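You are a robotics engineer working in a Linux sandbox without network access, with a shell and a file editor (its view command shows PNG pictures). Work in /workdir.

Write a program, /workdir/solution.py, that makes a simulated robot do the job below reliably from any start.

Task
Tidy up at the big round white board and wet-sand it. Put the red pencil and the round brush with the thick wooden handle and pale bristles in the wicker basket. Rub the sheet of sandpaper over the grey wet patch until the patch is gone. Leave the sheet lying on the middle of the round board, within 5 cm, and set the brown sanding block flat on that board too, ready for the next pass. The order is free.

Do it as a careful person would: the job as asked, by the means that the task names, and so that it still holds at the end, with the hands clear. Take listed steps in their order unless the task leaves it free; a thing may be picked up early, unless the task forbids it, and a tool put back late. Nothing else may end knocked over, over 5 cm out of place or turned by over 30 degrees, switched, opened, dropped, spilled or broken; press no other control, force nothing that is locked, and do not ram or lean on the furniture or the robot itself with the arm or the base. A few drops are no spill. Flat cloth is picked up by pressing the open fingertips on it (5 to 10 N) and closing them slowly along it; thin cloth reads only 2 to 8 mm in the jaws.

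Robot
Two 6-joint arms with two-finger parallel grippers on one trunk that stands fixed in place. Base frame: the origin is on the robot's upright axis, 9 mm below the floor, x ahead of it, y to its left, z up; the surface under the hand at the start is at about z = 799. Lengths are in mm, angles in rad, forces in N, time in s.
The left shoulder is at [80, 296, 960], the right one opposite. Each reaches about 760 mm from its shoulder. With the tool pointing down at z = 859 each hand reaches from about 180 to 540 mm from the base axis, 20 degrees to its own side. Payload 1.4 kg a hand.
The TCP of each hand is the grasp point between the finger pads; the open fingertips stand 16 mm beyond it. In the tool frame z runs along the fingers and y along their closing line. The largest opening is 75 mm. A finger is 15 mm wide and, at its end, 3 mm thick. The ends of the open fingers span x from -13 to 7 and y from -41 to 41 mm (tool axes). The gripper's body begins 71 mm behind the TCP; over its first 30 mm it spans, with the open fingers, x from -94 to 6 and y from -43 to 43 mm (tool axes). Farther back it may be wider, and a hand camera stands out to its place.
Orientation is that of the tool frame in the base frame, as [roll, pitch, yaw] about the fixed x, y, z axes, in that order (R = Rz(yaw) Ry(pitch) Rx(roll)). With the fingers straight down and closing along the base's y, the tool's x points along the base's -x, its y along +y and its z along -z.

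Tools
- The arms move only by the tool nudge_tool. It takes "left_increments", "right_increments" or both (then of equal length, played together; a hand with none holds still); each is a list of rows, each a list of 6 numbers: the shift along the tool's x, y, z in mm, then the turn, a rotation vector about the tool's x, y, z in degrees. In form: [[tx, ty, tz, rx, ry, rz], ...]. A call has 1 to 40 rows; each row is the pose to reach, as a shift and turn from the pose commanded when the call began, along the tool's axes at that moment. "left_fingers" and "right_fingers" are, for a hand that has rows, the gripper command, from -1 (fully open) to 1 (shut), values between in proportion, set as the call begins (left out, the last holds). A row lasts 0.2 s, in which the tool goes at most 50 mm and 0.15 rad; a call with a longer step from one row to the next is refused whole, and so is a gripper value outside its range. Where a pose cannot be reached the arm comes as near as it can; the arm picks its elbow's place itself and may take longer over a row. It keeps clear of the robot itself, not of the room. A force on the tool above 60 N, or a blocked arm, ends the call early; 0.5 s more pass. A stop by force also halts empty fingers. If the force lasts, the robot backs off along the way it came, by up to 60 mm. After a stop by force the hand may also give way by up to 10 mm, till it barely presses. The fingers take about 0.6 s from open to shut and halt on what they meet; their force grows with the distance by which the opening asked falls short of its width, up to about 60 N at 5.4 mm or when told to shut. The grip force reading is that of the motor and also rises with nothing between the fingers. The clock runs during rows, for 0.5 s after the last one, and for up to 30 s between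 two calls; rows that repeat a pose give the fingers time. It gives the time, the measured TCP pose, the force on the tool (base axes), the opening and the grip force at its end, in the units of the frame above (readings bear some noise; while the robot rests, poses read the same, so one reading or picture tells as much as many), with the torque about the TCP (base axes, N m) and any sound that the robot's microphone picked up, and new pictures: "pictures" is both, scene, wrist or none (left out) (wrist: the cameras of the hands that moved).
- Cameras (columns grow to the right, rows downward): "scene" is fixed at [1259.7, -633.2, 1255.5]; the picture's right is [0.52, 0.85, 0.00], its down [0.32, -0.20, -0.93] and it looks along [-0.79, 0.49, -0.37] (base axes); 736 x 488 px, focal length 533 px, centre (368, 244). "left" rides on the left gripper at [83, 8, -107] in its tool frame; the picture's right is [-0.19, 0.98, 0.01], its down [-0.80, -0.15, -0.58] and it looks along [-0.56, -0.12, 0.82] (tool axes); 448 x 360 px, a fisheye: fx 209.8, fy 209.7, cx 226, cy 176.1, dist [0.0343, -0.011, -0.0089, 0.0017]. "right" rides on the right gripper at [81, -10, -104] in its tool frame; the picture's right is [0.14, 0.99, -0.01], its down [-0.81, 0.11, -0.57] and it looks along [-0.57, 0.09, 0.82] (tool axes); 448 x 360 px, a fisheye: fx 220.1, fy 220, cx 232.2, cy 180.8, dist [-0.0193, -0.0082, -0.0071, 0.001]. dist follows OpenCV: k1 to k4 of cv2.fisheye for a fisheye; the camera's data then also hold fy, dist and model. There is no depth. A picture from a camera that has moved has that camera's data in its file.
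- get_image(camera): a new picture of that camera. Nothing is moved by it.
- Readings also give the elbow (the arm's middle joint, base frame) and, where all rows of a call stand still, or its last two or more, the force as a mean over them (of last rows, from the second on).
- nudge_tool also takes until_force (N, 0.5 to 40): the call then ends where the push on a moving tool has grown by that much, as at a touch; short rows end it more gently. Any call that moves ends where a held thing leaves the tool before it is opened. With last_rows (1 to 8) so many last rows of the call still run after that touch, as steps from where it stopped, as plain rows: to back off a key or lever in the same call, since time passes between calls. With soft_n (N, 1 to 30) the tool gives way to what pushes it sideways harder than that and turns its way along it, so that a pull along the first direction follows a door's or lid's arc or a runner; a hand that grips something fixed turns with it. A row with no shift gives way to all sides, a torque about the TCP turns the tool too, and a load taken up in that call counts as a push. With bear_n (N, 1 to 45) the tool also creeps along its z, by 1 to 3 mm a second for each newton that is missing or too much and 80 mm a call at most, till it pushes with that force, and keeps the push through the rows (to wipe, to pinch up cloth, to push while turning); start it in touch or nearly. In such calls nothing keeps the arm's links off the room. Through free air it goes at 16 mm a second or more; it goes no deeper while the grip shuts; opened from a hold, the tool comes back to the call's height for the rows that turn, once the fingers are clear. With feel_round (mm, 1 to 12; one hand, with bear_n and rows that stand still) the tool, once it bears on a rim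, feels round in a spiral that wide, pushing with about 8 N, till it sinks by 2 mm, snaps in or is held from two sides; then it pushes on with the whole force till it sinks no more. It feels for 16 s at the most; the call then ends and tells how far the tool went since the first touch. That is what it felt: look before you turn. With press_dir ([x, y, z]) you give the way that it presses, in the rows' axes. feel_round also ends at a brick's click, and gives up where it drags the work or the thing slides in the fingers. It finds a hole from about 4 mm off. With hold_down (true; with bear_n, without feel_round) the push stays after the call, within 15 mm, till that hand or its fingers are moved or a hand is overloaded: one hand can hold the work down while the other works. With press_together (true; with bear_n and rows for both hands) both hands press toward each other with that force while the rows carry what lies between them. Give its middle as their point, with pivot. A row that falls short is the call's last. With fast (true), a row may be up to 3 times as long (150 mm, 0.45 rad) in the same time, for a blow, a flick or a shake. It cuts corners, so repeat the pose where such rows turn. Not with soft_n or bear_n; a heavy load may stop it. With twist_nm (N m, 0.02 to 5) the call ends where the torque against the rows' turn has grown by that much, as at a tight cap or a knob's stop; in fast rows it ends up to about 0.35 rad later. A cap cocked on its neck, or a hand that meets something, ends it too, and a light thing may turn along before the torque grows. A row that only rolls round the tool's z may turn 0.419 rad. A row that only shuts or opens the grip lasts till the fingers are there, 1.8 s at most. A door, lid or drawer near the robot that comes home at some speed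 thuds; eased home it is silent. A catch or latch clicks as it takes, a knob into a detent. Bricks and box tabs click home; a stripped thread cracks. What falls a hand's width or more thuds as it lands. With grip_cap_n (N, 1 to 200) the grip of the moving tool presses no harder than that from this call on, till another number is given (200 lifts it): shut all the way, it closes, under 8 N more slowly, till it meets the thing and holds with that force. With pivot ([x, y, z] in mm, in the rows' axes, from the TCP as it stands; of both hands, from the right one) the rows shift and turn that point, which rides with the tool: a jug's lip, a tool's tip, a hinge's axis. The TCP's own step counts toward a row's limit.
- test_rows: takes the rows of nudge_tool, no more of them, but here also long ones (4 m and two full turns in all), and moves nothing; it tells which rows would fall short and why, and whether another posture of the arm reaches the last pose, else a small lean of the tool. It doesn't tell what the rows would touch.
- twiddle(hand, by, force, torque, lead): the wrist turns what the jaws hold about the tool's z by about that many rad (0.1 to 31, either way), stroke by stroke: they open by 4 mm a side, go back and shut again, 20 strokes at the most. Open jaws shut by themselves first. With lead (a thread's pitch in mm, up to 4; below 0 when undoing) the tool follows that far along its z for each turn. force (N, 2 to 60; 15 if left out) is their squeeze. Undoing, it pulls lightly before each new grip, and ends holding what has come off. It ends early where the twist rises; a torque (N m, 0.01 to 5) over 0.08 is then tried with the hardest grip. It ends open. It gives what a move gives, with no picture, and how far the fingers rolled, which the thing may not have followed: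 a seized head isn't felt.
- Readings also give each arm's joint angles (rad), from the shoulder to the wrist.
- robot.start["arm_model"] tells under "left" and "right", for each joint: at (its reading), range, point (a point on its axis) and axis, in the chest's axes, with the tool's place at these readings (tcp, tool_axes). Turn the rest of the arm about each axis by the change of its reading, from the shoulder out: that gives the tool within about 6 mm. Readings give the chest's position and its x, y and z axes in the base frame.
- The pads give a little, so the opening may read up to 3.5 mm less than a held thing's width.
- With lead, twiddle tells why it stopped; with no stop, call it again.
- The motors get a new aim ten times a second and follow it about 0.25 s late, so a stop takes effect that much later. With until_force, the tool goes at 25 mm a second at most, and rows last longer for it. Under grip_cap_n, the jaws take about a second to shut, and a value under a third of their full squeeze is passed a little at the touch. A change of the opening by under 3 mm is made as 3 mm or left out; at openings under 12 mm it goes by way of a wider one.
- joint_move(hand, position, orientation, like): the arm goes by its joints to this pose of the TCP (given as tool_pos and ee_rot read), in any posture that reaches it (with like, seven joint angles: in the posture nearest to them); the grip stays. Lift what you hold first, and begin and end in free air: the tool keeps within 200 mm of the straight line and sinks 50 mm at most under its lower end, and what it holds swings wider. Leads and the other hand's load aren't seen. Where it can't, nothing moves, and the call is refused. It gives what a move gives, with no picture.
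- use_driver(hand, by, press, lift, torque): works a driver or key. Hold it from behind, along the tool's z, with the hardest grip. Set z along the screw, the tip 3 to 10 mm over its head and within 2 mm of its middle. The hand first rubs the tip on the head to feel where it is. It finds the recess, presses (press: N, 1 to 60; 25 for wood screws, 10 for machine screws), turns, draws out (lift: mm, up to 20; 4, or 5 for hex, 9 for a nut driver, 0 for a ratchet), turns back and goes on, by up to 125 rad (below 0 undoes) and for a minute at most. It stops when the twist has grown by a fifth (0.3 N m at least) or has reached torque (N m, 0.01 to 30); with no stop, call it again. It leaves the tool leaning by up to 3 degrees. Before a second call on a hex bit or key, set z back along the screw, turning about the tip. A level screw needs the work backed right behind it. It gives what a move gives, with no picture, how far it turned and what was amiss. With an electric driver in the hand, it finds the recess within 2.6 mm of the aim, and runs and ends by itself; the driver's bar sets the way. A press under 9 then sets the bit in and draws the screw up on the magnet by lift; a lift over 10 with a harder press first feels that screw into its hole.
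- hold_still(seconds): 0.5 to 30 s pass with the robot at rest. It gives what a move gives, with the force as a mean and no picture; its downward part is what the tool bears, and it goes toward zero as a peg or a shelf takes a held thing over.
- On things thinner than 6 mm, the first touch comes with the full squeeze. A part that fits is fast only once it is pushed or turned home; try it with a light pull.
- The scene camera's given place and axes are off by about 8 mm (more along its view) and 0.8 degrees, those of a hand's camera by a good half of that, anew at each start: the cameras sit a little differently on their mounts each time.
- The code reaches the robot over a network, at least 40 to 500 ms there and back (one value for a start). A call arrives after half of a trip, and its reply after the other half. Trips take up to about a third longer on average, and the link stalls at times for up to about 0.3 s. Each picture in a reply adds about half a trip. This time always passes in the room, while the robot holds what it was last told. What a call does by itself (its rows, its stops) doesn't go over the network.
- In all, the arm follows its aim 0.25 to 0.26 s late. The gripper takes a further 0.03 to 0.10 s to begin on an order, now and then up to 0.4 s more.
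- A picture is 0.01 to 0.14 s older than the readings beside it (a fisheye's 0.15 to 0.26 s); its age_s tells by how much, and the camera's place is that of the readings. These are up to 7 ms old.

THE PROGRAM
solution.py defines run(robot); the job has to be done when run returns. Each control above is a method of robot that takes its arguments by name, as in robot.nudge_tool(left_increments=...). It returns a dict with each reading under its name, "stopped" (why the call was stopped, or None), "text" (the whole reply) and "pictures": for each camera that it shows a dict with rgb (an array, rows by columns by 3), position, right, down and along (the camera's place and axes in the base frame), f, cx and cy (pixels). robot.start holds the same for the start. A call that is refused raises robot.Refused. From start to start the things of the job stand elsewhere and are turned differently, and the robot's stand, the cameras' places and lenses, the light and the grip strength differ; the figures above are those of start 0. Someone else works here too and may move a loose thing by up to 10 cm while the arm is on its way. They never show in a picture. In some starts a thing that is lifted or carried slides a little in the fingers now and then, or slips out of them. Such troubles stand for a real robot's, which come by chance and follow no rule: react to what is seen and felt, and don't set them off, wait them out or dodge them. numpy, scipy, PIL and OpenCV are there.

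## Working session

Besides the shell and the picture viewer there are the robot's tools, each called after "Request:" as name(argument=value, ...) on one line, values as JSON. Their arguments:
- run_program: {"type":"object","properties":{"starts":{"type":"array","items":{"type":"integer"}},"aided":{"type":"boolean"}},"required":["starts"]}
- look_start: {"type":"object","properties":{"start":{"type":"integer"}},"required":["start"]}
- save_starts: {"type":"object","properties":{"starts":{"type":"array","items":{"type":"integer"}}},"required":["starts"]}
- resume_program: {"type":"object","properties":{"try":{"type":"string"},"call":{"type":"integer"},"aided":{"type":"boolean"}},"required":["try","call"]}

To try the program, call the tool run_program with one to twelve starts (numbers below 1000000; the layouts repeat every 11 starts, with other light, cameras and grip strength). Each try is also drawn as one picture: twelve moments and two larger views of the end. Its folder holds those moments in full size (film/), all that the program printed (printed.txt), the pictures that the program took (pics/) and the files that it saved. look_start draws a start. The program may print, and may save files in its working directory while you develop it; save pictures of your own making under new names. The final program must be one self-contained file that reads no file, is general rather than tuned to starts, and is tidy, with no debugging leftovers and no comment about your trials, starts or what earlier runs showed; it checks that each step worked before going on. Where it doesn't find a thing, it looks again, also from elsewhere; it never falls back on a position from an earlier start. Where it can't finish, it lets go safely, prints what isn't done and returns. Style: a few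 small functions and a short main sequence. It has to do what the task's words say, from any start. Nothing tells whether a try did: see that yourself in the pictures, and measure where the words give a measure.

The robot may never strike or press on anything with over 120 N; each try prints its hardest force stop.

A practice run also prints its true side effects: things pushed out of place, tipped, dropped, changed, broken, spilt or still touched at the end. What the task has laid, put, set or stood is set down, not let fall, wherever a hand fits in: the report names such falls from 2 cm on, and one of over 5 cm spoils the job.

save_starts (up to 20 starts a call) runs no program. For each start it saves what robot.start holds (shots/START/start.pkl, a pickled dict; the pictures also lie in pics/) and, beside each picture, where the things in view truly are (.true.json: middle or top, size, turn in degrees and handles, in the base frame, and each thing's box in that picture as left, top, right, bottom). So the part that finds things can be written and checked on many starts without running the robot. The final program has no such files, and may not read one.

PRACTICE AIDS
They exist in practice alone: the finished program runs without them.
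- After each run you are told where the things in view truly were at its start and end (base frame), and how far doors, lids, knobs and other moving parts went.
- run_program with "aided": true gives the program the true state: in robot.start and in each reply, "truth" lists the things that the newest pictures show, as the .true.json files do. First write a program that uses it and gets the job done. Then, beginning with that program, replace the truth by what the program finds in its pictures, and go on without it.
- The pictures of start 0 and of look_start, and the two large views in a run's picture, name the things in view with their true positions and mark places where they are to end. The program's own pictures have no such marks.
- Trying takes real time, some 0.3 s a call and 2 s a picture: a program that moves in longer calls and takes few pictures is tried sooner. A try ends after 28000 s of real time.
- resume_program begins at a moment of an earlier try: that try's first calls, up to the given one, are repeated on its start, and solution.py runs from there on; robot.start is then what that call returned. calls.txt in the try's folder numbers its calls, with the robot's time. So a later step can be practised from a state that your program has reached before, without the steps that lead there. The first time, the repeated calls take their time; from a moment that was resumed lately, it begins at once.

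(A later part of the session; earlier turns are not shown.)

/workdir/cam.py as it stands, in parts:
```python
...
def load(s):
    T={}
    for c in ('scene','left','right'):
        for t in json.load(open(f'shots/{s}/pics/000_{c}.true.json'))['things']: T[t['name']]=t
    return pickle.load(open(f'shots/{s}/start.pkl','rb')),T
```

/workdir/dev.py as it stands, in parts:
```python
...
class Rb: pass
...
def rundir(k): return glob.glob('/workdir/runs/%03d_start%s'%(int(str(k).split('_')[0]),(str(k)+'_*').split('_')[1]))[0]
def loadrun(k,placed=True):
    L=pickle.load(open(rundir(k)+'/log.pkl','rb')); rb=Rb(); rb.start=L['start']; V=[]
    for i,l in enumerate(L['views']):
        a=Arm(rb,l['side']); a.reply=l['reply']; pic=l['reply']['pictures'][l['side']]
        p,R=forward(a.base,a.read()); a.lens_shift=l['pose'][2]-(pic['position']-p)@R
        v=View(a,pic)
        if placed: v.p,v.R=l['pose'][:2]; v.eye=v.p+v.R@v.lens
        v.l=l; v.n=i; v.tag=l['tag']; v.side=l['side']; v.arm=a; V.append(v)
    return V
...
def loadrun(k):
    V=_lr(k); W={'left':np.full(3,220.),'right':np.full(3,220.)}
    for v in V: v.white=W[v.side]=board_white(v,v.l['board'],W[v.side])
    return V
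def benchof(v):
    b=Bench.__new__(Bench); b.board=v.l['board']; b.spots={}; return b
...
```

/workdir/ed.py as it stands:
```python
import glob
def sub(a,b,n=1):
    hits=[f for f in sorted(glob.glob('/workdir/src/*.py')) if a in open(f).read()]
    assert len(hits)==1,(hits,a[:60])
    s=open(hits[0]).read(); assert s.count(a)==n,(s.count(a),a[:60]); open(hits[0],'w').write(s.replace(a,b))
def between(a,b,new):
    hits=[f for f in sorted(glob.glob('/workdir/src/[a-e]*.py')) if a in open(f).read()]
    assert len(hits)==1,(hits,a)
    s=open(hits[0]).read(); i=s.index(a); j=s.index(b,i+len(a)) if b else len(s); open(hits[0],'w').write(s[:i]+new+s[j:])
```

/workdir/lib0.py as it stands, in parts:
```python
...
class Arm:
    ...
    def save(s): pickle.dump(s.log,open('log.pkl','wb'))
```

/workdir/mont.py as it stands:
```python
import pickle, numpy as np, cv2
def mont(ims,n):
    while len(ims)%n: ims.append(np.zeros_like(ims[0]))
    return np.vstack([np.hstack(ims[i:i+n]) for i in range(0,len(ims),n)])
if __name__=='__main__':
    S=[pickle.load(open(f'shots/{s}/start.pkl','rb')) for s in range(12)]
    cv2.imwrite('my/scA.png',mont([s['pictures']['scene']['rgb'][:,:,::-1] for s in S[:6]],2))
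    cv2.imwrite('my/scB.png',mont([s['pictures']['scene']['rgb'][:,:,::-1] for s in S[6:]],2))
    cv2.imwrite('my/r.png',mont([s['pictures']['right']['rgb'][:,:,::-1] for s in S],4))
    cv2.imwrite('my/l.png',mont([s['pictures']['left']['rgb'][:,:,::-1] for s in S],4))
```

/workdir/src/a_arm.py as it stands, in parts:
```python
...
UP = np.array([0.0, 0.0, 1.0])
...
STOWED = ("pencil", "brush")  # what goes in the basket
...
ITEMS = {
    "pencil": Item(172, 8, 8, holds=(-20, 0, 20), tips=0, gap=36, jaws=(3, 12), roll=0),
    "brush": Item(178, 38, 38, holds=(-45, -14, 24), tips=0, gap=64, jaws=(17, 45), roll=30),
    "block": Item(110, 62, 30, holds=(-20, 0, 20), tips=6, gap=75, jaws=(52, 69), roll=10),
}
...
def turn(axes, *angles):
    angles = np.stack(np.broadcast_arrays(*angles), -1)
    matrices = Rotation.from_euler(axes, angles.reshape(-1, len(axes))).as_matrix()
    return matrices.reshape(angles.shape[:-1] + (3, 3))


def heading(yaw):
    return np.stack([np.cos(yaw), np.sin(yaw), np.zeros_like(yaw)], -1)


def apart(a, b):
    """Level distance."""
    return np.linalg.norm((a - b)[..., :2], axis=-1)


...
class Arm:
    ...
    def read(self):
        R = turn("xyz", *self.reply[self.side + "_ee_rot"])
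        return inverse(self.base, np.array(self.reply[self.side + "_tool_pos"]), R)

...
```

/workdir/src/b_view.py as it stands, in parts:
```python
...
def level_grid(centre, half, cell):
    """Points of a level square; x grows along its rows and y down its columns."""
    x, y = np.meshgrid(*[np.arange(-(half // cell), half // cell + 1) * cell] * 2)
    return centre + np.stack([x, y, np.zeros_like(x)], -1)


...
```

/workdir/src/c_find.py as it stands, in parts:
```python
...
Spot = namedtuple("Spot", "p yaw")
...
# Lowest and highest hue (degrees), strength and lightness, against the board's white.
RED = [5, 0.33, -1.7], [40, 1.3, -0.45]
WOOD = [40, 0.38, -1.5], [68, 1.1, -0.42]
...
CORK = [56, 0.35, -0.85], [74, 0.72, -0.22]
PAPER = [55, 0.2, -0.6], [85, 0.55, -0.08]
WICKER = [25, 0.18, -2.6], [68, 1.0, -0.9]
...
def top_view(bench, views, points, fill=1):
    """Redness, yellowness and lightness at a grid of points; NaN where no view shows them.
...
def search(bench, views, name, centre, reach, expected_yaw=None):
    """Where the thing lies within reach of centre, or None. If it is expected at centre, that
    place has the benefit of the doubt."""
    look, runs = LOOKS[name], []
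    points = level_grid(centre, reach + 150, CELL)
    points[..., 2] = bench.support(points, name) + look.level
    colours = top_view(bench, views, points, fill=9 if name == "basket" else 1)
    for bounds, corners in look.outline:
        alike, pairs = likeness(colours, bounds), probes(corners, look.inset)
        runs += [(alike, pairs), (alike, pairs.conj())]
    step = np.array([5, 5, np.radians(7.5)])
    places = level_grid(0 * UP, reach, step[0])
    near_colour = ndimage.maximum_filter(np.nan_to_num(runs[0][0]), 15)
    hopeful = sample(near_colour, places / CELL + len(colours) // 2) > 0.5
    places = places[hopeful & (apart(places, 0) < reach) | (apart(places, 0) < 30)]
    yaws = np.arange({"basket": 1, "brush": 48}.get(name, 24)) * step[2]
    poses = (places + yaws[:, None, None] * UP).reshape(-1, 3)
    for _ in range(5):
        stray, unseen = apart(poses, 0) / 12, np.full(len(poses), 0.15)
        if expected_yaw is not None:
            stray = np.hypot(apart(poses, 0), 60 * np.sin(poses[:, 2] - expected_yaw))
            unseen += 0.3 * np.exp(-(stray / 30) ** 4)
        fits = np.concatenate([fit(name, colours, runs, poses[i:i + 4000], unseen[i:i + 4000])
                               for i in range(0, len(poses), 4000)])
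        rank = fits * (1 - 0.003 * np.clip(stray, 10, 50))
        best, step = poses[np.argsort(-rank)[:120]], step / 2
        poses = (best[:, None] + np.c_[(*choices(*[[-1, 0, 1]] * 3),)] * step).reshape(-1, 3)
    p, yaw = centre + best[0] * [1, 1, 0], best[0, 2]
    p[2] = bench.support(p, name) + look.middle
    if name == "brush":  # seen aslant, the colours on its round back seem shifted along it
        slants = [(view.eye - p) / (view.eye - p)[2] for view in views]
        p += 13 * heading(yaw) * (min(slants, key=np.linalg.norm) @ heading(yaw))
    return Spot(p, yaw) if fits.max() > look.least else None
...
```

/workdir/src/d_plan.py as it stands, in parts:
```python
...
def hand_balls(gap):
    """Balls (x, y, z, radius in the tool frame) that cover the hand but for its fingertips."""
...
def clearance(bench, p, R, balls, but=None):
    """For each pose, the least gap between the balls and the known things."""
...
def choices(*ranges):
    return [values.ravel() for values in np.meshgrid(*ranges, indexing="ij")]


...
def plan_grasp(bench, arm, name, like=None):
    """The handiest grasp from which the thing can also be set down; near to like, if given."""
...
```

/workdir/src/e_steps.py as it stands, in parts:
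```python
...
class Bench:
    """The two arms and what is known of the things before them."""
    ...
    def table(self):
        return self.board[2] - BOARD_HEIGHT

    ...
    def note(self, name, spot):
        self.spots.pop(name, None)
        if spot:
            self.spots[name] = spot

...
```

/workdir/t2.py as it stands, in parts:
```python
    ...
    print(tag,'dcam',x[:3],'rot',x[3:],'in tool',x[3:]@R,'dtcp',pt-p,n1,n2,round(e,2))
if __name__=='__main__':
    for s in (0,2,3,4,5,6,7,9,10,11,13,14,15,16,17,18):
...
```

View /workdir/my/a.png

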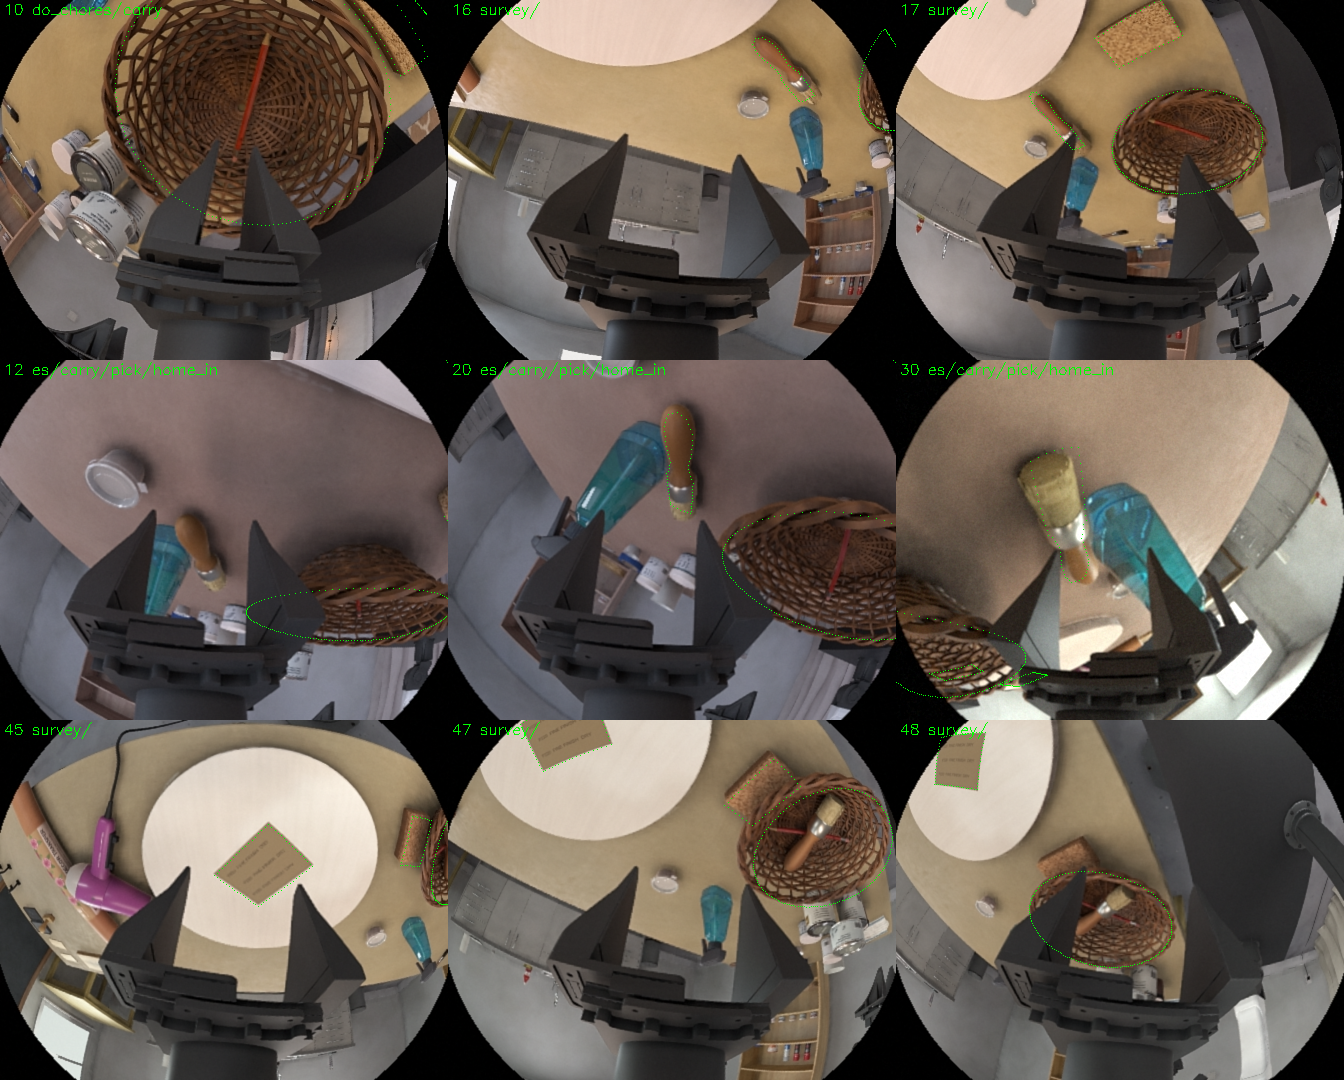

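```bash
cd /workdir && python3 - <<'EOF'
import glob,re,math
for f in sorted(glob.glob('runs/0[01][0189]_*/out.txt')):
    o=[]
    for l in open(f):
        m=re.match(r'# search (\w+) (v\d+) reach 140 fit ([\d.]+) (.*)',l)
        if m and m[1]!='sheet' or m and int(m[2][1:])<0:
            if 'NONE' in m[4]: o.append(f'{m[1]} {m[2]} NONE {m[3]}')
            else:
                d=[float(x) for x in m[4].split('centre')[1].strip(' []').split()]
                if math.hypot(*d)>28: o.append(f'{m[1]} {m[2]} {d}')
    if o: print(f[5:-8],o)
EOF
python3 - <<'EOF'
import json,glob
for s in range(11):
    T={}
    for f in glob.glob(f'/workdir/shots/{s}/pics/*.true.json'):
        for t in json.load(open(f))['things']: T[t['name']]=t
    print(s,{k:(T[k]['centre'][:2],T[k].get('size')) for k in T if k in('spray bottle','portion cup','portion cup lid')})
EOF
grep -h find_bottle runs/018_*/out.txt | awk 'NR%6==1' | cut -c1-70
```

```text
010_start7 ['pencil v8 [-34.7, -15.9]', 'pencil v9 [31.6, 15.3]', 'pencil v11 [-31.6, -14.4]', 'pencil v12 [38.8, 19.7]', 'pencil v14 [-27.8, -11.6]', 'pencil v23 [-31.9, -14.4]', 'pencil v24 [39.1, 20.0]', 'pencil v26 [-32.5, -15.0]', 'pencil v27 [32.2, 15.3]', 'pencil v29 [-28.4, -11.9]', 'pencil v37 [30.6, 9.4]', 'pencil v38 [-31.9, -15.6]', 'pencil v39 [30.6, 14.7]', 'pencil v40 [-30.6, -13.1]', 'pencil v41 [40.9, 18.4]', 'pencil v43 [-35.6, -15.0]', 'pencil v44 [32.5, 14.7]', 'pencil v53 [-30.6, -14.1]', 'pencil v54 [41.6, 20.9]', 'pencil v56 [-31.9, -15.6]', 'pencil v57 [29.7, 14.1]', 'pencil v58 [-29.4, -13.4]', 'pencil v59 [40.6, 19.1]', 'brush v67 NONE 0.39']
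011_start22 ['brush v12 NONE 0.39']
011_start31 ['pencil v8 [8.8, -61.9]']
018_start102 ['block v30 [84.1, -3.1]']
018_start104 ['brush v12 NONE 0.39']
018_start106 ['block v39 [49.7, 53.8]']
0 {'spray bottle': ([661.0, 190.0], [83.0, 61.0, 153.0])}
1 {}
2 {'spray bottle': ([681.0, 173.0], [83.0, 61.0, 153.0])}
3 {'spray bottle': ([626.0, 104.0], [83.0, 61.0, 153.0])}
4 {'spray bottle': ([654.0, 117.0], [83.0, 61.0, 153.0])}
5 {}
6 {'spray bottle': ([675.0, 158.0], [83.0, 61.0, 153.0])}
7 {'spray bottle': ([651.0, 175.0], [83.0, 61.0, 153.0])}
8 {}
9 {'spray bottle': ([685.0, 245.0], [83.0, 61.0, 153.0])}
10 {'spray bottle': ([646.0, 90.0], [83.0, 61.0, 153.0])}
# find_bottle Spot(p=array([ 687.5, -282. ,  902. ]), yaw=0.0)
# find_bottle Spot(p=array([686.6, 178.2, 907.5]), yaw=0.0)
# find_bottle Spot(p=array([646.6, 116.4, 904.7]), yaw=0.0)
# find_bottle Spot(p=array([646.6, 116.7, 904.3]), yaw=0.0)
# find_bottle Spot(p=array([698.4,  82.9, 909.8]), yaw=0.0)
# find_bottle Spot(p=array([665.9, 160.9, 902.3]), yaw=0.0)
# find_bottle Spot(p=array([631.6, 168.6, 909.3]), yaw=0.0)
# find_bottle Spot(p=array([650.1, 195.7, 912.5]), yaw=0.0)
```

```bash
cd /workdir && cat > t10.py <<'EOF'
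exec(open('dev.py').read())
from multiprocessing import Pool
def mk(k):
    V=loadrun(k); L=pickle.load(open(rundir(k)+'/log.pkl','rb')); rb=Rb(); rb.start=L['start']; b=Bench(rb); b.board=V[7].l['board']
    b.spots={n:(Disc if n=='patch' else Spot)(*s) for n,s in V[7].l['spots'].items()}
    b.right.offset=V[7].l['usual']; return b
def moved(b,name,rng):
    s=b.spots[name]; it=ITEMS[name]
    while 1:
        p=s.p+heading(rng.uniform(0,6.28))*rng.uniform(50,100); yaw=s.yaw
        pts=p+np.c_[(*choices(np.linspace(-.5,.5,9),[-.5,.5],[0]),)]*[it.length,it.width,0]@turn('Z',-yaw)
        d=apart(pts,b.board)
        if name=='pencil':
            if apart(p,b.board)>215: continue
        elif d.min()<230: continue
        if apart(pts,b.spots['basket'].p).min()<112 or apart(pts,b.spots['bottle'].p).min()<32: continue
        return Spot(p,yaw)
def one(k):
    b=mk(k); rng=np.random.default_rng(abs(hash(k))%1000); S=dict(b.spots); out=[]
    for name in ITEMS:
        for i in range(12):
            b.spots=dict(S)
            if name!='pencil': b.spots.pop('pencil')
            if name=='block': b.spots.pop('brush'); b.spots.pop('patch'); b.spots['sheet']=Spot(b.board,0)
            if i: b.spots[name]=moved(b,name,rng)
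            g=min([plan_grasp(b,a,name) for a in b.arms],key=lambda g:g.cost)
            room=clearance(b,g.p,g.R,hand_balls(ITEMS[name].gap),but=name)
            up=min(clearance(b,g.p+UP*h,g.R,np.r_[hand_balls(ITEMS[name].gap),[[-3,s*(ITEMS[name].gap/2+1),10,6] for s in(-1,1)]],but=name) for h in (30,45,60,80))
            out.append((list(ITEMS).index(name),i,g.cost,room,up,apart(b.spots[name].p,b.spots['basket'].p),apart(b.spots[name].p,b.spots['bottle'].p),*b.spots[name].p[:2]))
    return out
if __name__=='__main__':
    K=['18_22','18_100','18_101','18_102','18_103','18_104','18_105','18_106','11_30','11_31','10_10']
    A=np.array(sum(Pool(6).map(one,K),[])); np.save('my/mc.npy',A)
    for j,n in enumerate(ITEMS):
        a=A[(A[:,0]==j)&(A[:,1]==0)]; print(n,'unmoved cost',a[:,2],'room',a[:,3].round(),'up',a[:,4].round())
        a=A[(A[:,0]==j)&(A[:,1]>0)]; f=np.isfinite(a[:,2]); print(n,'moved',len(a),'inf',(~f).sum(),'room<0',(f&(a[:,3]<0)).sum(),'room<8',(f&(a[:,3]<8)).sum(),'up<0',(f&(a[:,4]<0)).sum())
        print(a[~f|(a[:,3]<0)|(a[:,4]<0)][::3,2:].round())
EOF
nproc; OMP_NUM_THREADS=1 python3 t10.py
```

```text
2
pencil unmoved cost [2.1 2.3 2.6 0.  0.2 0.2 1.1 0.4 0.  4.9 0.2] room [23. 24. 23. 22. 22. 22. 23. 23. 22. 24. 22.] up [32. 32. 32. 30. 30. 30. 31. 31. 30. 32. 30.]
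pencil moved 121 inf 0 room<0 0 room<8 0 up<0 0
[]
brush unmoved cost [5.4 0.9 4.1 2.  2.3 8.2 5.1 1.7 0.4 2.1 2.4] room [ 8. 17. 12. 19. 14. 15.  8. 17. 22. 13. 15.] up [20. 25. 23. 28. 24. 30. 18. 27. 30. 21. 29.]
brush moved 121 inf 2 room<0 25 room<8 43 up<0 31
[[  10.   -4.  -11.  181.  122.  559.  111.]
 [  16.  -11.  -10.  149.  152.  524.  107.]
 [   8.    1.  -10.  160.  293.  425. -412.]
 [   7.    4.   -5.  182.  177.  556.   67.]
 [   6.    3.   -4.  173.  140.  497.   36.]
 [   4.    6.   -2.  202.  139.  538.   31.]
 [  18.  -13.  -15.  167.   99.  589.   49.]
 [  17.  -11.  -17.  165.  122.  579.   16.]
 [   8.   -1.   -1.  188.  137.  516.  104.]
 [  14.   -8.  -10.  185.  114.  594.  183.]
 [  25.   -4.   25.  321.  191.  692.   60.]
 [  15.  -12.  -16.  161.  178.  550.  134.]
 [  14.   -4.  -10.  187.   99.  563.   59.]]
block unmoved cost [2.5 2.  0.4 0.4 1.3 3.  1.5 2.3 1.5 1.9 0.4] room [12. 15. 16. 21. 12. 14. 13. 11. 17. 15. 18.] up [22. 25. 22. 26. 22. 21. 36. 19. 26. 30. 27.]
block moved 121 inf 0 room<0 28 room<8 38 up<0 29
[[  13.   -1.   -6.  165.  323.  392.   -3.]
 [  11.   -2.    2.  184.  321.  406. -436.]
 [  15.  -12.  -13.  160.  363.  366.   19.]
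 [  15.  -12.  -13.  165.  337.  314.  -39.]
 [   8.    3.   -3.  164.  384.  321.  -52.]
 [  13.   -5.   -4.  176.  334.  400.  -99.]
 [  14.  -10.  -13.  146.  304.  376.   12.]
 [  16.  -13.  -13.  166.  314.  360. -217.]
 [  14.   -7.   -7.  170.  298.  379. -221.]
 [  15.   -4.   -8.  160.  333.  415.   57.]
 [  14.   -5.   -3.  177.  349.  337.  -49.]]
```

```bash
cd /workdir && cat > t11.py <<'EOF'
exec(open('dev.py').read())
ims=[]
for k,n in [('18_103',10),('18_105',10),('11_31',None),('18_102',None),('18_100',None),('18_104',None)]:
    V=loadrun(k); v=[v for v in V if v.tag.startswith('do_chores/carry/look')][0]; b=benchof(v); b.spots={'basket':Spot(*v.l['spots']['basket'])}
    g=level_grid(b.spots['basket'].p,110,2); g[...,2]=b.table()+18; c=top_view(b,[v],g)
    r=np.nan_to_num(c[...,0]); th=np.percentile(r,98.5); m=r>th; s=np.dstack([np.degrees(np.arctan2(c[...,1],c[...,0])),np.hypot(c[...,0],c[...,1]),c[...,2]])
    print(k,v.white,'pencil',np.median(s[m],0).round(2).tolist(),'floor',np.nanmedian(s[~m],0).round(2).tolist())
    ims.append(cv2.resize(cv2.cvtColor((r*250).clip(0,255).astype('uint8'),cv2.COLOR_GRAY2BGR),(222,222)))
cv2.imwrite('my/a.png',mont(ims,6))
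EOF
python3 t11.py; grep -h "search pencil.*reach 70 " runs/01[18]*/out.txt | grep -v " v2 " | awk '{printf "%s ", $8}'; echo;  grep -h "search brush.*reach 70 " runs/01[18]*/out.txt | grep -v " v2 " | awk '{printf "%s ", $8}'; echo; grep -h "search pencil v2 reach 70 " runs/01[18]*/out.txt | awk '{printf "%s ", $8}'
```

```text
18_103 [238.6 211.3 196. ] pencil [49.0, 1.3799999952316284, -1.6100000143051147] floor [58.18000030517578, 0.6000000238418579, -1.4900000095367432]
18_105 [191.1 179.5 176. ] pencil [20.8700008392334, 1.3600000143051147, -2.0999999046325684] floor [46.63999938964844, 0.6200000047683716, -1.7200000286102295]
11_31 [223.1 191.  189.5] pencil [47.70000076293945, 1.5299999713897705, -1.7100000381469727] floor [51.279998779296875, 0.6299999952316284, -1.440000057220459]
18_102 [220.8 219.  199.6] pencil [20.09000015258789, 0.9700000286102295, -1.690000057220459] floor [46.09000015258789, 0.46000000834465027, -1.350000023841858]
18_100 [221.7 210.9 196.8] pencil [36.310001373291016, 1.0499999523162842, -1.4299999475479126] floor [56.220001220703125, 0.5400000214576721, -1.309999942779541]
18_104 [197.7 186.  192.6] pencil [30.65999984741211, 1.0299999713897705, -1.6299999952316284] floor [51.97999954223633, 0.5199999809265137, -1.4700000286102295]
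0.82 0.81 0.81 0.79 0.48 0.47 0.58 0.66 0.31 0.78 0.80 0.72 0.68 0.25 0.14 0.30 0.29 0.23 0.19 0.21 0.15 0.18 0.19 0.17 0.78 0.41 0.80 0.03 0.66 0.82 
0.22 0.63 0.54 0.61 0.72 0.74 0.76 0.47 0.23 0.76 0.22 0.74 0.73 0.75 0.79 0.20 0.25 0.24 0.22 0.71 0.29 0.27 0.23 0.78 0.27 0.79 0.20 0.78 0.74 
0.06 0.09 0.21 0.06 0.17 0.22 0.06 0.01 0.14 0.01 0.22 0.06 0.03 0.02 0.09 0.02 0.06 
```

```bash
cd /workdir && cat > /tmp/e.py <<'EOF'
import sys; sys.path.insert(0,'/workdir')
from ed import *
sub('RED = [5, 0.33, -1.7], [40, 1.3, -0.45]','RED = [5, 0.33, -2.4], [50, 2.0, -0.45]')
sub('PAPER = [55, 0.2, -0.6], [85, 0.55, -0.08]','PAPER = [55, 0.18, -1.1], [85, 0.55, -0.08]')
sub('''        stray, unseen = apart(poses, 0) / 12, np.full(len(poses), 0.15)
        if expected_yaw is not None:
            stray = np.hypot(apart(poses, 0), 60 * np.sin(poses[:, 2] - expected_yaw))
            unseen += 0.3 * np.exp(-(stray / 30) ** 4)
''','''        stray, unseen = apart(poses, 0) / 12, np.full(len(poses), 0.15)
        if name in ITEMS and "basket" in bench.spots:
            unseen[apart(centre + poses, bench.spots["basket"].p) < 200] = 0.33
        if expected_yaw is not None:
            stray = np.hypot(apart(poses, 0), 60 * np.sin(poses[:, 2] - expected_yaw))
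            unseen += (0.45 - unseen) * np.exp(-(stray / 30) ** 4)
''')
sub('''    """Where the thing lies within reach of centre, or None. If it is expected at centre, that
    place has the benefit of the doubt."""''','''    """Where the thing lies within reach of centre, or None. Hidden parts have the benefit of the
    doubt under the basket's rim and, if the thing is expected at centre, there."""''')
EOF
python3 /tmp/e.py; cat > reg.py <<'EOF'
exec(open('dev.py').read())
from multiprocessing import Pool
_fit=fit; ST={'ex':None,'m':0}
def fit(name,colours,runs,poses,unseen):
    r=_fit(name,colours,runs,poses,unseen)
    if ST['ex'] is not None: r=r*(apart(poses,ST['ex'])>110)
    i=r.argmax(); ST['m']=r[i]; ST['p']=poses[i]; return r
def both(b,vs,name,c,reach,yaw=None):
    ST['ex']=None; s=search(b,vs,name,c,reach,yaw); m=ST['m']; p=c+ST['p']*[1,1,0]; neg=m; pn=p
    if s and reach>200: ST['ex']=s.p-c; search(b,vs,name,c,reach); neg=ST['m']; pn=c+ST['p']*[1,1,0]; ST['ex']=None
    return s is not None,float(m),p[:2].round(),float(neg),pn[:2].round()
def one(k):
    V=loadrun(k); out=[]; i=0; seen=set()
    while i<len(V):
        if 'survey' not in V[i].tag: i+=1; continue
        vs=V[i+2:i+7]+V[i:i+2]; b=benchof(vs[0]); n=i; i+=7
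        if len(seen)>=4 and i<len(V): continue
        seen.add(n); b.note('basket',search(b,vs,'basket',b.board,700))
        for name in NAMES:
            out.append((k,n,name,'all')+both(b,vs,name,b.board,700))
            if name in STOWED: out.append((k,n,name,'in')+both(b,vs,name,b.spots['basket'].p,70))
    return out
NAMES=sys.argv[1].split(',')
K=[d[5:8]+'_'+d.split('start')[1] for r in sys.argv[2:] for d in sorted(glob.glob('runs/%03d_start*'%int(r)))]
A=sum(Pool(2).map(one,K,1),[]); pickle.dump(A,open('my/reg.pkl','wb'))
for name in NAMES:
    for w in('all','in'):
        a=[x for x in A if x[2:4]==(name,w)]
        if not a: continue
        print(name,w,len(a),'found',sum(x[4] for x in a))
        print('  lowest found',['%s:%d %.2f %s'%(x[0],x[1],x[5],x[6]) for x in sorted([x for x in a if x[4]],key=lambda x:x[5])[:6]])
        print('  highest other',['%s:%d %.2f %s'%(x[0],x[1],x[7],x[8]) for x in sorted([x for x in a if w=='all' or not x[4]],key=lambda x:-x[7])[:6]])
EOF
time OMP_NUM_THREADS=1 python3 reg.py pencil,brush,block,sheet 10 11 18
```

```text
Still running in the background as job /tmp/bash_jobs.1000/dcd6a599daab (pid 4761).
```

```bash
cat /tmp/bash_jobs.1000/dcd6a599daab/stdout; cat /tmp/bash_jobs.1000/dcd6a599daab/stderr | tail; cd /workdir; wc -l src/*; ls
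```

```text
pencil all 65 found 33
  lowest found ['011_29:29 0.42 [395.  77.]', '018_101:32 0.43 [ 684. -559.]', '011_31:43 0.44 [518. 180.]', '018_101:41 0.45 [512. 130.]', '018_105:29 0.45 [461. 110.]', '011_24:19 0.46 [479.  93.]']
  highest other ['011_24:0 0.46 [499. 109.]', '011_24:34 0.45 [515. 103.]', '018_101:0 0.43 [505. 115.]', '011_31:0 0.42 [521. 176.]', '018_101:70 0.42 [498. 124.]', '018_101:32 0.42 [618. 203.]']
pencil in 65 found 38
  lowest found ['011_30:13 0.44 [391. -51.]', '018_105:29 0.46 [440. 173.]', '011_28:24 0.47 [381. 212.]', '011_24:34 0.48 [402. 160.]', '011_26:24 0.49 [367. 127.]', '018_105:38 0.50 [414. 193.]']
  highest other ['010_1:28 0.40 [ 421. -250.]', '018_101:0 0.32 [478. 189.]', '011_31:0 0.30 [481. 236.]', '018_105:0 0.27 [344. 223.]', '018_104:71 0.26 [453.  33.]', '011_25:0 0.25 [417. 100.]']
brush all 65 found 58
  lowest found ['018_106:63 0.41 [298.  33.]', '018_106:42 0.41 [302.  35.]', '011_22:28 0.41 [ 410. -800.]', '011_29:0 0.41 [558.  30.]', '011_24:19 0.42 [ 332. -804.]', '011_31:28 0.42 [ 461. -743.]']
  highest other ['010_7:15 0.48 [ 333. -794.]', '018_106:9 0.48 [202. 146.]', '010_7:30 0.47 [ 328. -795.]', '018_101:0 0.47 [ 413. -800.]', '011_25:0 0.46 [ 270. -853.]', '010_7:45 0.46 [ 331. -799.]']
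brush in 65 found 30
  lowest found ['011_24:34 0.54 [401. 175.]', '018_103:98 0.55 [363. 138.]', '018_106:42 0.56 [349. 116.]', '011_27:24 0.57 [437.  78.]', '018_106:63 0.57 [349. 114.]', '011_24:19 0.60 [402. 180.]']
  highest other ['018_104:13 0.29 [376. 131.]', '018_105:11 0.27 [440. 152.]', '018_104:21 0.27 [372. 130.]', '018_103:18 0.24 [287. 163.]', '018_103:25 0.24 [297. 177.]', '018_104:36 0.23 [385. 128.]']
block all 65 found 65
  lowest found ['018_106:42 0.42 [358.  -4.]', '018_106:63 0.43 [357.  -3.]', '018_106:49 0.44 [358.  -4.]', '018_103:98 0.51 [ 337. -431.]', '018_105:11 0.55 [301. -30.]', '018_103:11 0.55 [317. -79.]']
  highest other ['010_7:100 0.43 [ 265. -849.]', '010_7:15 0.42 [ 265. -847.]', '018_105:29 0.42 [577. 170.]', '010_7:45 0.41 [ 264. -855.]', '018_101:0 0.41 [ 359. -861.]', '018_105:11 0.41 [ 291. -849.]']
sheet all 65 found 65
  lowest found ['018_103:11 0.55 [ 357. -385.]', '018_100:0 0.68 [ 358. -766.]', '010_1:0 0.69 [ 358. -766.]', '018_100:43 0.69 [ 470. -724.]', '010_10:0 0.70 [ 338. -391.]', '010_10:14 0.70 [ 339. -390.]']
  highest other ['018_105:74 0.55 [ 306. -856.]', '018_105:11 0.54 [ 307. -855.]', '011_25:0 0.53 [ 228. -927.]', '011_31:13 0.51 [ 421. -813.]', '010_7:0 0.51 [ 280. -875.]', '010_7:45 0.51 [ 278. -873.]']

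real	15m9.609s
user	29m23.302s
sys	0m24.655s
  200 src/a_arm.py
  148 src/b_view.py
  163 src/c_find.py
  133 src/d_plan.py
  395 src/e_steps.py
   60 src/z_dev.py
 1099 total
__pycache__
build.sh
cam.py
dev.py
dump.py
ed.py
exp_drag.py
fin.py
kin.py
lib0.py
lib1.py
mont.py
my
ov.py
pics
reg.py
runs
shots
show.py
sol_v11.py
sol_v18.py
solution.py
src
start0
t1.py
t10.py
t11.py
t2.py
t3.py
t4.py
t5.py
t6.py
t7.py
t8.py
t9.py
y_aided_old.py
```

```bash
cd /workdir; cat src/a_arm.py src/b_view.py
```

```text
"""Tidy up at the round board and wet-sand it.

The hand cameras do all the finding; the fingertips and the board's rim calibrate them.
Lengths are in mm, angles in rad and forces in N. A pose is a position and a rotation matrix.
"""
from collections import namedtuple
from contextlib import suppress

import cv2
import numpy as np
from scipy import ndimage
from scipy.optimize import least_squares
from scipy.spatial.transform import Rotation

UP = np.array([0.0, 0.0, 1.0])
TABLE_GUESS = 799.0
BOARD_RADIUS, BOARD_HEIGHT = 228.5, 25.0
BASKET_WALL = np.array([[78.0, 5.0], [135.0, 82.0]])  # radius and height of its foot and rim
BASKET_FLOOR = 14.0
STOWED = ("pencil", "brush")  # what goes in the basket

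# The things to carry. holds: where they may be gripped, from the middle along the length; tips:
# height of the fingertips over the support; gap: opening before the grip; jaws: openings that
# mean "held"; roll: largest lean of the hand about the length, in degrees.
Item = namedtuple("Item", "length width height holds tips gap jaws roll")
ITEMS = {
    "pencil": Item(172, 8, 8, holds=(-20, 0, 20), tips=0, gap=36, jaws=(3, 12), roll=0),
    "brush": Item(178, 38, 38, holds=(-45, -14, 24), tips=0, gap=64, jaws=(17, 45), roll=30),
    "block": Item(110, 62, 30, holds=(-20, 0, 20), tips=6, gap=75, jaws=(52, 69), roll=10),
}


class Trouble(Exception):
    """A step did not work."""


# ---------------------------------------------------------------- arms

UPPER_ARM, FOREARM, FOREARM_KINK, WRIST = 264.0, 252.3, 0.2401, 73.9
WRIST_TO_TCP = np.array([44.0, 0.0, 166.4])
JOINT_LOW = np.array([-2.5, -1.5, 0.52, -1.52, -1.5, -2.04])
JOINT_HIGH = np.array([2.5, 2.0, 3.0, 1.52, 1.5, 2.04])
STIFFNESS = np.array([80.0, 80.0, 80.0, 10.0, 10.0, 10.0]) * 1000  # N mm / rad
FINGERTIPS = np.array([[5.6, -39.0, 16.0], [5.6, 39.0, 16.0]])  # the corners that a camera sees


def turn(axes, *angles):
    angles = np.stack(np.broadcast_arrays(*angles), -1)
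    matrices = Rotation.from_euler(axes, angles.reshape(-1, len(axes))).as_matrix()
    return matrices.reshape(angles.shape[:-1] + (3, 3))


def heading(yaw):
    return np.stack([np.cos(yaw), np.sin(yaw), np.zeros_like(yaw)], -1)


def apart(a, b):
    """Level distance."""
    return np.linalg.norm((a - b)[..., :2], axis=-1)


def downward(yaw, pitch=0.0, roll=0.0):
    """Fingers down, closing across yaw, their tips pitched toward it, then rolled about it."""
    return turn("ZXY", yaw, roll, np.pi - pitch)


def forward(base, q):
    q = np.moveaxis(q, -1, 0)
    slopes = q[1], q[1] + q[2] - FOREARM_KINK, q[1] + q[2] + q[3]
    links = list(zip((UPPER_ARM, FOREARM, WRIST), slopes))
    out = 20 + sum(length * np.sin(slope) for length, slope in links)
    up = sum(length * np.cos(slope) for length, slope in links)
    R = turn("Z", q[0]) @ turn("YXZ", slopes[2], q[4], q[5])
    return base + heading(q[0]) * out[..., None] + UP * up[..., None] + R @ WRIST_TO_TCP, R


def inverse(base, p, R):
    x, y, z = np.moveaxis(p - R @ WRIST_TO_TCP - base, -1, 0)
    swing = np.arctan2(y, x)
    M = turn("Z", -swing) @ R
    slope = np.arctan2(M[..., 0, 2], M[..., 2, 2]) % (2 * np.pi)
    out, up = np.hypot(x, y) - 20 - WRIST * np.sin(slope), z - WRIST * np.cos(slope)
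    cosine = (out ** 2 + up ** 2 - UPPER_ARM ** 2 - FOREARM ** 2) / (2 * UPPER_ARM * FOREARM)
    bend = np.arccos(np.clip(cosine, -1, 1))
    shoulder = np.arctan2(out, up) - np.arctan2(np.sin(bend), UPPER_ARM / FOREARM + np.cos(bend))
    elbow = bend + FOREARM_KINK
    return np.stack([swing, shoulder, elbow, slope - shoulder - elbow,
                     -np.arcsin(M[..., 1, 2]), np.arctan2(M[..., 1, 0], M[..., 1, 1])], -1)


def leeway(q):
    return np.minimum(q - JOINT_LOW, JOINT_HIGH - q).min(-1)


class Arm:
    """One arm. Its true joint angles are taken to be the read ones plus self.offset."""

    def __init__(self, robot, side):
        self.robot, self.side, self.reply = robot, side, robot.start
        x, y, _ = robot.start["arm_model"][side]["point"][0]
        self.base = np.array([x, y, 0.0]) + robot.start["chest position"]
        self.command = self.read()
        self.offset = self.usual_offset = np.zeros(6)
        self.lens_shift = np.zeros(3)
        self.white = np.full(3, 220.0)
        self.load = None

    def read(self):
        R = turn("xyz", *self.reply[self.side + "_ee_rot"])
        return inverse(self.base, np.array(self.reply[self.side + "_tool_pos"]), R)

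    def pose(self):
        return forward(self.base, self.read() + self.offset)

    def opening(self):
        return self.reply[self.side + "_width"]

    def bearing(self, p):
        return np.arctan2(p[1] - self.base[1], p[0] - self.base[0])

    def exact(self, p, R):
        return inverse(self.base, p, R) - self.offset

    def joints(self, p, R, margin=0.0):
        """Angles for a pose; the fingers lean outward as far as is needed to reach it."""
        bearing = self.bearing(p)
        q = self.exact(p, turn("ZYZ", bearing, -np.arange(0, 1.2, 0.01), -bearing) @ R)
        within = leeway(q * [1, 1, 1, 1, 1, 0]) > margin
        if not within.any():
            raise Trouble("out of reach")
        return q[within.argmax()]

    def pushing(self, q, force):
        """The command with which the soft joints, standing at q, exert this force."""
        levers = (forward(self.base, q + 1e-4 * np.eye(6))[0] - forward(self.base, q)[0]) / 1e-4
        return q + levers @ force / STIFFNESS

    def follow(self, path, pace=35.0, gap=None, rest=0):
        """Pass through these joint angles at pace mm a row at the most, then rest some rows."""
        rows = [self.command]
        for q in np.clip(path, JOINT_LOW, JOINT_HIGH):
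            p, R = forward(self.base, np.linspace(rows[-1], q, 9))
            shift = np.linalg.norm(np.diff(p, axis=0), axis=1).max()
            angle = Rotation.from_matrix(R[1:] @ R[:-1].transpose(0, 2, 1)).magnitude().max()
            count = int(8 * max(shift / pace, angle / 0.12)) + 1
            rows += list(np.linspace(rows[-1], q, count + 1)[1:])
        rows = rows[1:] + rows[-1:] * rest
        for first in range(0, len(rows), 40):
            self.send(np.array(rows[first:first + 40]), gap)

    def send(self, rows, gap=None, **order):
        (p0, R0), (p, R) = forward(self.base, self.command), forward(self.base, rows)
        steps = np.c_[(p - p0) @ R0, Rotation.from_matrix(R0.T @ R).as_rotvec(degrees=True)]
        order[self.side + "_increments"] = steps.tolist()
        if gap is not None:
            order[self.side + "_fingers"] = float(np.clip(1 - gap / 37.5, -1, 1))
        try:
            self.reply = self.robot.nudge_tool(**order)
        except self.robot.Refused as refusal:
            raise Trouble(f"a move was refused: {refusal}") from refusal
        self.command = rows[-1]
        if self.reply["stopped"] or "out of reach" in self.reply["text"]:
            self.command = self.read()
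            raise Trouble(self.reply["stopped"] or "the arm fell short")

    def snap(self):
        self.send(self.command[None], pictures="wrist")
        return View(self, self.reply["pictures"][self.side])

    def grip(self, gap):
        self.follow([self.command], gap=gap, rest=4)

    def sink(self, p, R, give=5.0):
        """Go on down toward p in small steps, steering over it, till the hand is there or
        trails its command by give mm more than in free air. Tells how far over p it is."""
        aim = forward(self.base, self.command + self.offset)[0]
        here, free_lag, stalls = self.pose()[0], 8.0, 0
        for _ in range(40):
            if not stalls:
                aim[:2] += np.clip(0.4 * (p - here)[:2], -4, 4)
            aim[2] -= 5
            self.follow([self.joints(aim, R)])
            before, here = here, self.pose()[0]
            if before[2] - here[2] > 3.5:
                free_lag = max(here[2] - aim[2], 8.0)
            stalls = stalls + 1 if here[2] - aim[2] > free_lag + 1 else 0
            if stalls > 1 and here[2] - aim[2] > free_lag + give or here[2] < p[2] + 2:
                break
        return here[2] - p[2]

    def settle(self, p, R, within=2.0):
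        """Go to a pose nearby and steer out the level error that the joints' friction leaves."""
        aim = p.copy()
        for _ in range(4):
            self.follow([self.joints(aim, R)], pace=15)
            if apart(p, self.pose()[0]) < within:
                break
            aim[:2] += np.clip(0.8 * (p - self.pose()[0])[:2], -8, 8)


# ---------------------------------------------------------------- hand cameras

class View:
    """A picture of a hand camera, with the means to go between its pixels and the room."""

    def __init__(self, arm, picture):
        self.base, self.q, self.opening = arm.base, arm.read(), arm.opening()
        self.rgb = picture["rgb"].astype(np.float32)
        self.focal = np.array([picture["f"], picture["fy"]])
        self.middle = np.array([picture["cx"], picture["cy"]])
        self.bulge = np.r_[picture["dist"][::-1], 1.0]
        p, R = forward(self.base, self.q)
        self.lens = (picture["position"] - p) @ R + arm.lens_shift
        self.mount = R.T @ np.array([picture["right"], picture["down"], picture["along"]]).T
        self.place(arm.offset)
        self.clear = self.unhidden()

    def place(self, offset):
        self.p, self.R = forward(self.base, self.q + offset)
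        self.eye = self.p + self.R @ self.lens

    def tool_pixels(self, points):
        ray = (points - self.lens) @ self.mount
        across = np.hypot(ray[..., 0], ray[..., 1]) + 1e-9
        angle = np.minimum(np.arctan2(across, ray[..., 2]), 1.4)
        scale = angle * np.polyval(self.bulge, angle ** 2) / across
        return ray[..., :2] * scale[..., None] * self.focal + self.middle

    def pixels(self, points):
        return self.tool_pixels((points - self.p) @ self.R)

    def unhidden(self):
        """1 where the picture shows the room, 0 on the hand and outside the lens's circle."""
        rows, columns = np.indices(self.rgb.shape[:2])
        rim = np.hypot(columns - self.middle[0], rows - self.middle[1])
        clear = (rim < 0.48 * self.rgb.shape[1]).astype(np.uint8)
        finger = np.array([[7, 0, 16], [7, 3, 16], [-13, 0, 16], [7, 0, -60], [7, 28, -50],
                           [7, 28, -62], [-92, 0, -55], [-92, 15, -55]]) + [0, self.opening / 2, 0]
        body = np.array([[x, y, z] for x in (-94, 6) for y in (-50, 0, 50) for z in (-58, -150)])
        for part in (finger, finger * [1, -1, 1], body):
            cv2.fillConvexPoly(clear, cv2.convexHull(self.tool_pixels(part).astype(np.int32)), 0)
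        return cv2.erode(clear, np.ones((7, 7), np.uint8), borderValue=0).astype(np.float32)


def sample(image, pixels):
    pixels = pixels.astype(np.float32)
    return cv2.remap(image, pixels[..., 0], pixels[..., 1], cv2.INTER_LINEAR)


def blur(image, sigma):
    return cv2.GaussianBlur(image, (0, 0), sigma)


def level_grid(centre, half, cell):
    """Points of a level square; x grows along its rows and y down its columns."""
    x, y = np.meshgrid(*[np.arange(-(half // cell), half // cell + 1) * cell] * 2)
    return centre + np.stack([x, y, np.zeros_like(x)], -1)


def lens_error(views):
    """How far the lens sits from its given place, by where the open fingertips show."""
    view, brightest = views[0], blur(np.max([v.rgb.max(2) for v in views], 0), 0.8)
    seen = []
    for tip in FINGERTIPS:
        points = level_grid(tip, 16, 0.5)
        shade = sample(brightest, view.tool_pixels(points))
        blobs, _ = ndimage.label(shade < np.percentile(shade, [1, 70]).mean())
        finger = points[blobs == blobs.flat[shade.argmin()]]
        seen.append(finger[np.argsort(-finger[:, 0])[:12]].mean(0))
    scale = apart(*FINGERTIPS) / apart(*seen)
    error = FINGERTIPS.mean(0) + scale * (view.lens - np.mean(seen, 0)) - view.lens
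    return error if np.linalg.norm(error) < 22 else np.zeros(3)


def paleness(view):
    return blur(np.log(view.rgb[..., 1] + view.rgb[..., 2] + 16), 0.8)


def board_white(view, board, otherwise):
    """The board's colour in this picture."""
    points = level_grid(board, BOARD_RADIUS, 10)
    at = view.pixels(points)
    shown = (sample(view.clear, at) > 0.9) & (apart(points, board) < BOARD_RADIUS - 15)
    return np.percentile(sample(view.rgb, at)[shown], 70, axis=0) if shown.sum() > 60 else otherwise


def rough_board(views):
    """The middle of the disc that stands out palest from what is round it."""
    points = level_grid(views[0].base * [1, 1, 0] + UP * (TABLE_GUESS + BOARD_HEIGHT), 1100, 8)
    radius = apart(level_grid(UP, 310, 8), UP) - BOARD_RADIUS
    pixels = [view.pixels(points) for view in views]
    weights = [sample(view.clear, at) for view, at in zip(views, pixels)]
    total = sum(w * sample(paleness(v), at) for v, at, w in zip(views, pixels, weights))
    seen, means, cover = (sum(weights) > 0.5).astype(np.float32), [], 1.0
    mosaic = total / np.maximum(sum(weights), 0.5) * seen
    for band in (radius < -20, (radius > 20) & (radius < 80)):
        kernel = band / band.sum()
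        share = cv2.filter2D(seen, -1, kernel)
        means.append(cv2.filter2D(mosaic, -1, kernel) / np.maximum(share, 0.01))
        cover = np.minimum(cover, share)
    score = (2 * means[0] - means[1]) * (cover > 0.6) * (apart(points, views[0].base) < 800)
    return points.reshape(-1, 3)[score.argmax()]


def rim_marks(view, board, reach):
    """Points of the board's rim, their outward normals in the picture, and the pixels within
    reach along these at which the picture darkens most."""
    out = heading(np.linspace(0, 2 * np.pi, 120, endpoint=False))
    points = board + BOARD_RADIUS * out
    at = view.pixels(points)
    normal = (view.pixels(points + np.cross(UP, out)) - at) @ [[0, 1], [-1, 0]]
    normal /= np.linalg.norm(normal, axis=1, keepdims=True) + 1e-9
    line = at[:, None] + normal[:, None] * np.arange(-reach - 1, reach + 1.1, 0.25)[:, None]
    shade = sample(paleness(view), line)
    fall = (shade[:, :-8] - shade[:, 8:]) * sample(view.clear, line)[:, 4:-4]
    fall *= np.exp(2 * (shade[:, :-8] - shade.max(1, keepdims=True)))
    good = (fall.max(1) > 0.06) & (sample(view.clear, at[None])[0] > 0.9)
    return points[good], normal[good], line[np.arange(len(line)), fall.argmax(1) + 4][good]


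def fit_rim(views, board, offset, doubt, reaches):
    """The joint offsets and the board's middle with which the rim lands where the views show it.
    doubt: how far off each joint, the TCP and the board may be."""
    base, q = views[0].base, np.array([view.q for view in views])
    tcp = forward(base, q + offset)[0]

    def misfit(change):
        errors = []
        for view, (points, normal, edge) in zip(views, marks):
            view.place(offset + change[:6])
            error = ((view.pixels(points - found + board + change[6:]) - edge) * normal).sum(1)
            errors.append(0.7 * np.arctan(error * 4 / reach))
        drift = (forward(base, q + offset + change[:6])[0] - tcp).ravel()
        return np.concatenate([*errors, change[:6] / doubt[0], drift / doubt[1],
                               change[6:] / doubt[2]])

    change = np.zeros(9)
    for reach in reaches:
        found = board + change[6:]
        for view in views:
            view.place(offset + change[:6])
        marks = [rim_marks(view, found, reach) for view in views]
        change = least_squares(misfit, change, x_scale=[0.01] * 6 + [3] * 3, max_nfev=12).x
    for view in views:
        view.place(offset + change[:6])
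    return offset + change[:6], board + change[6:]
```

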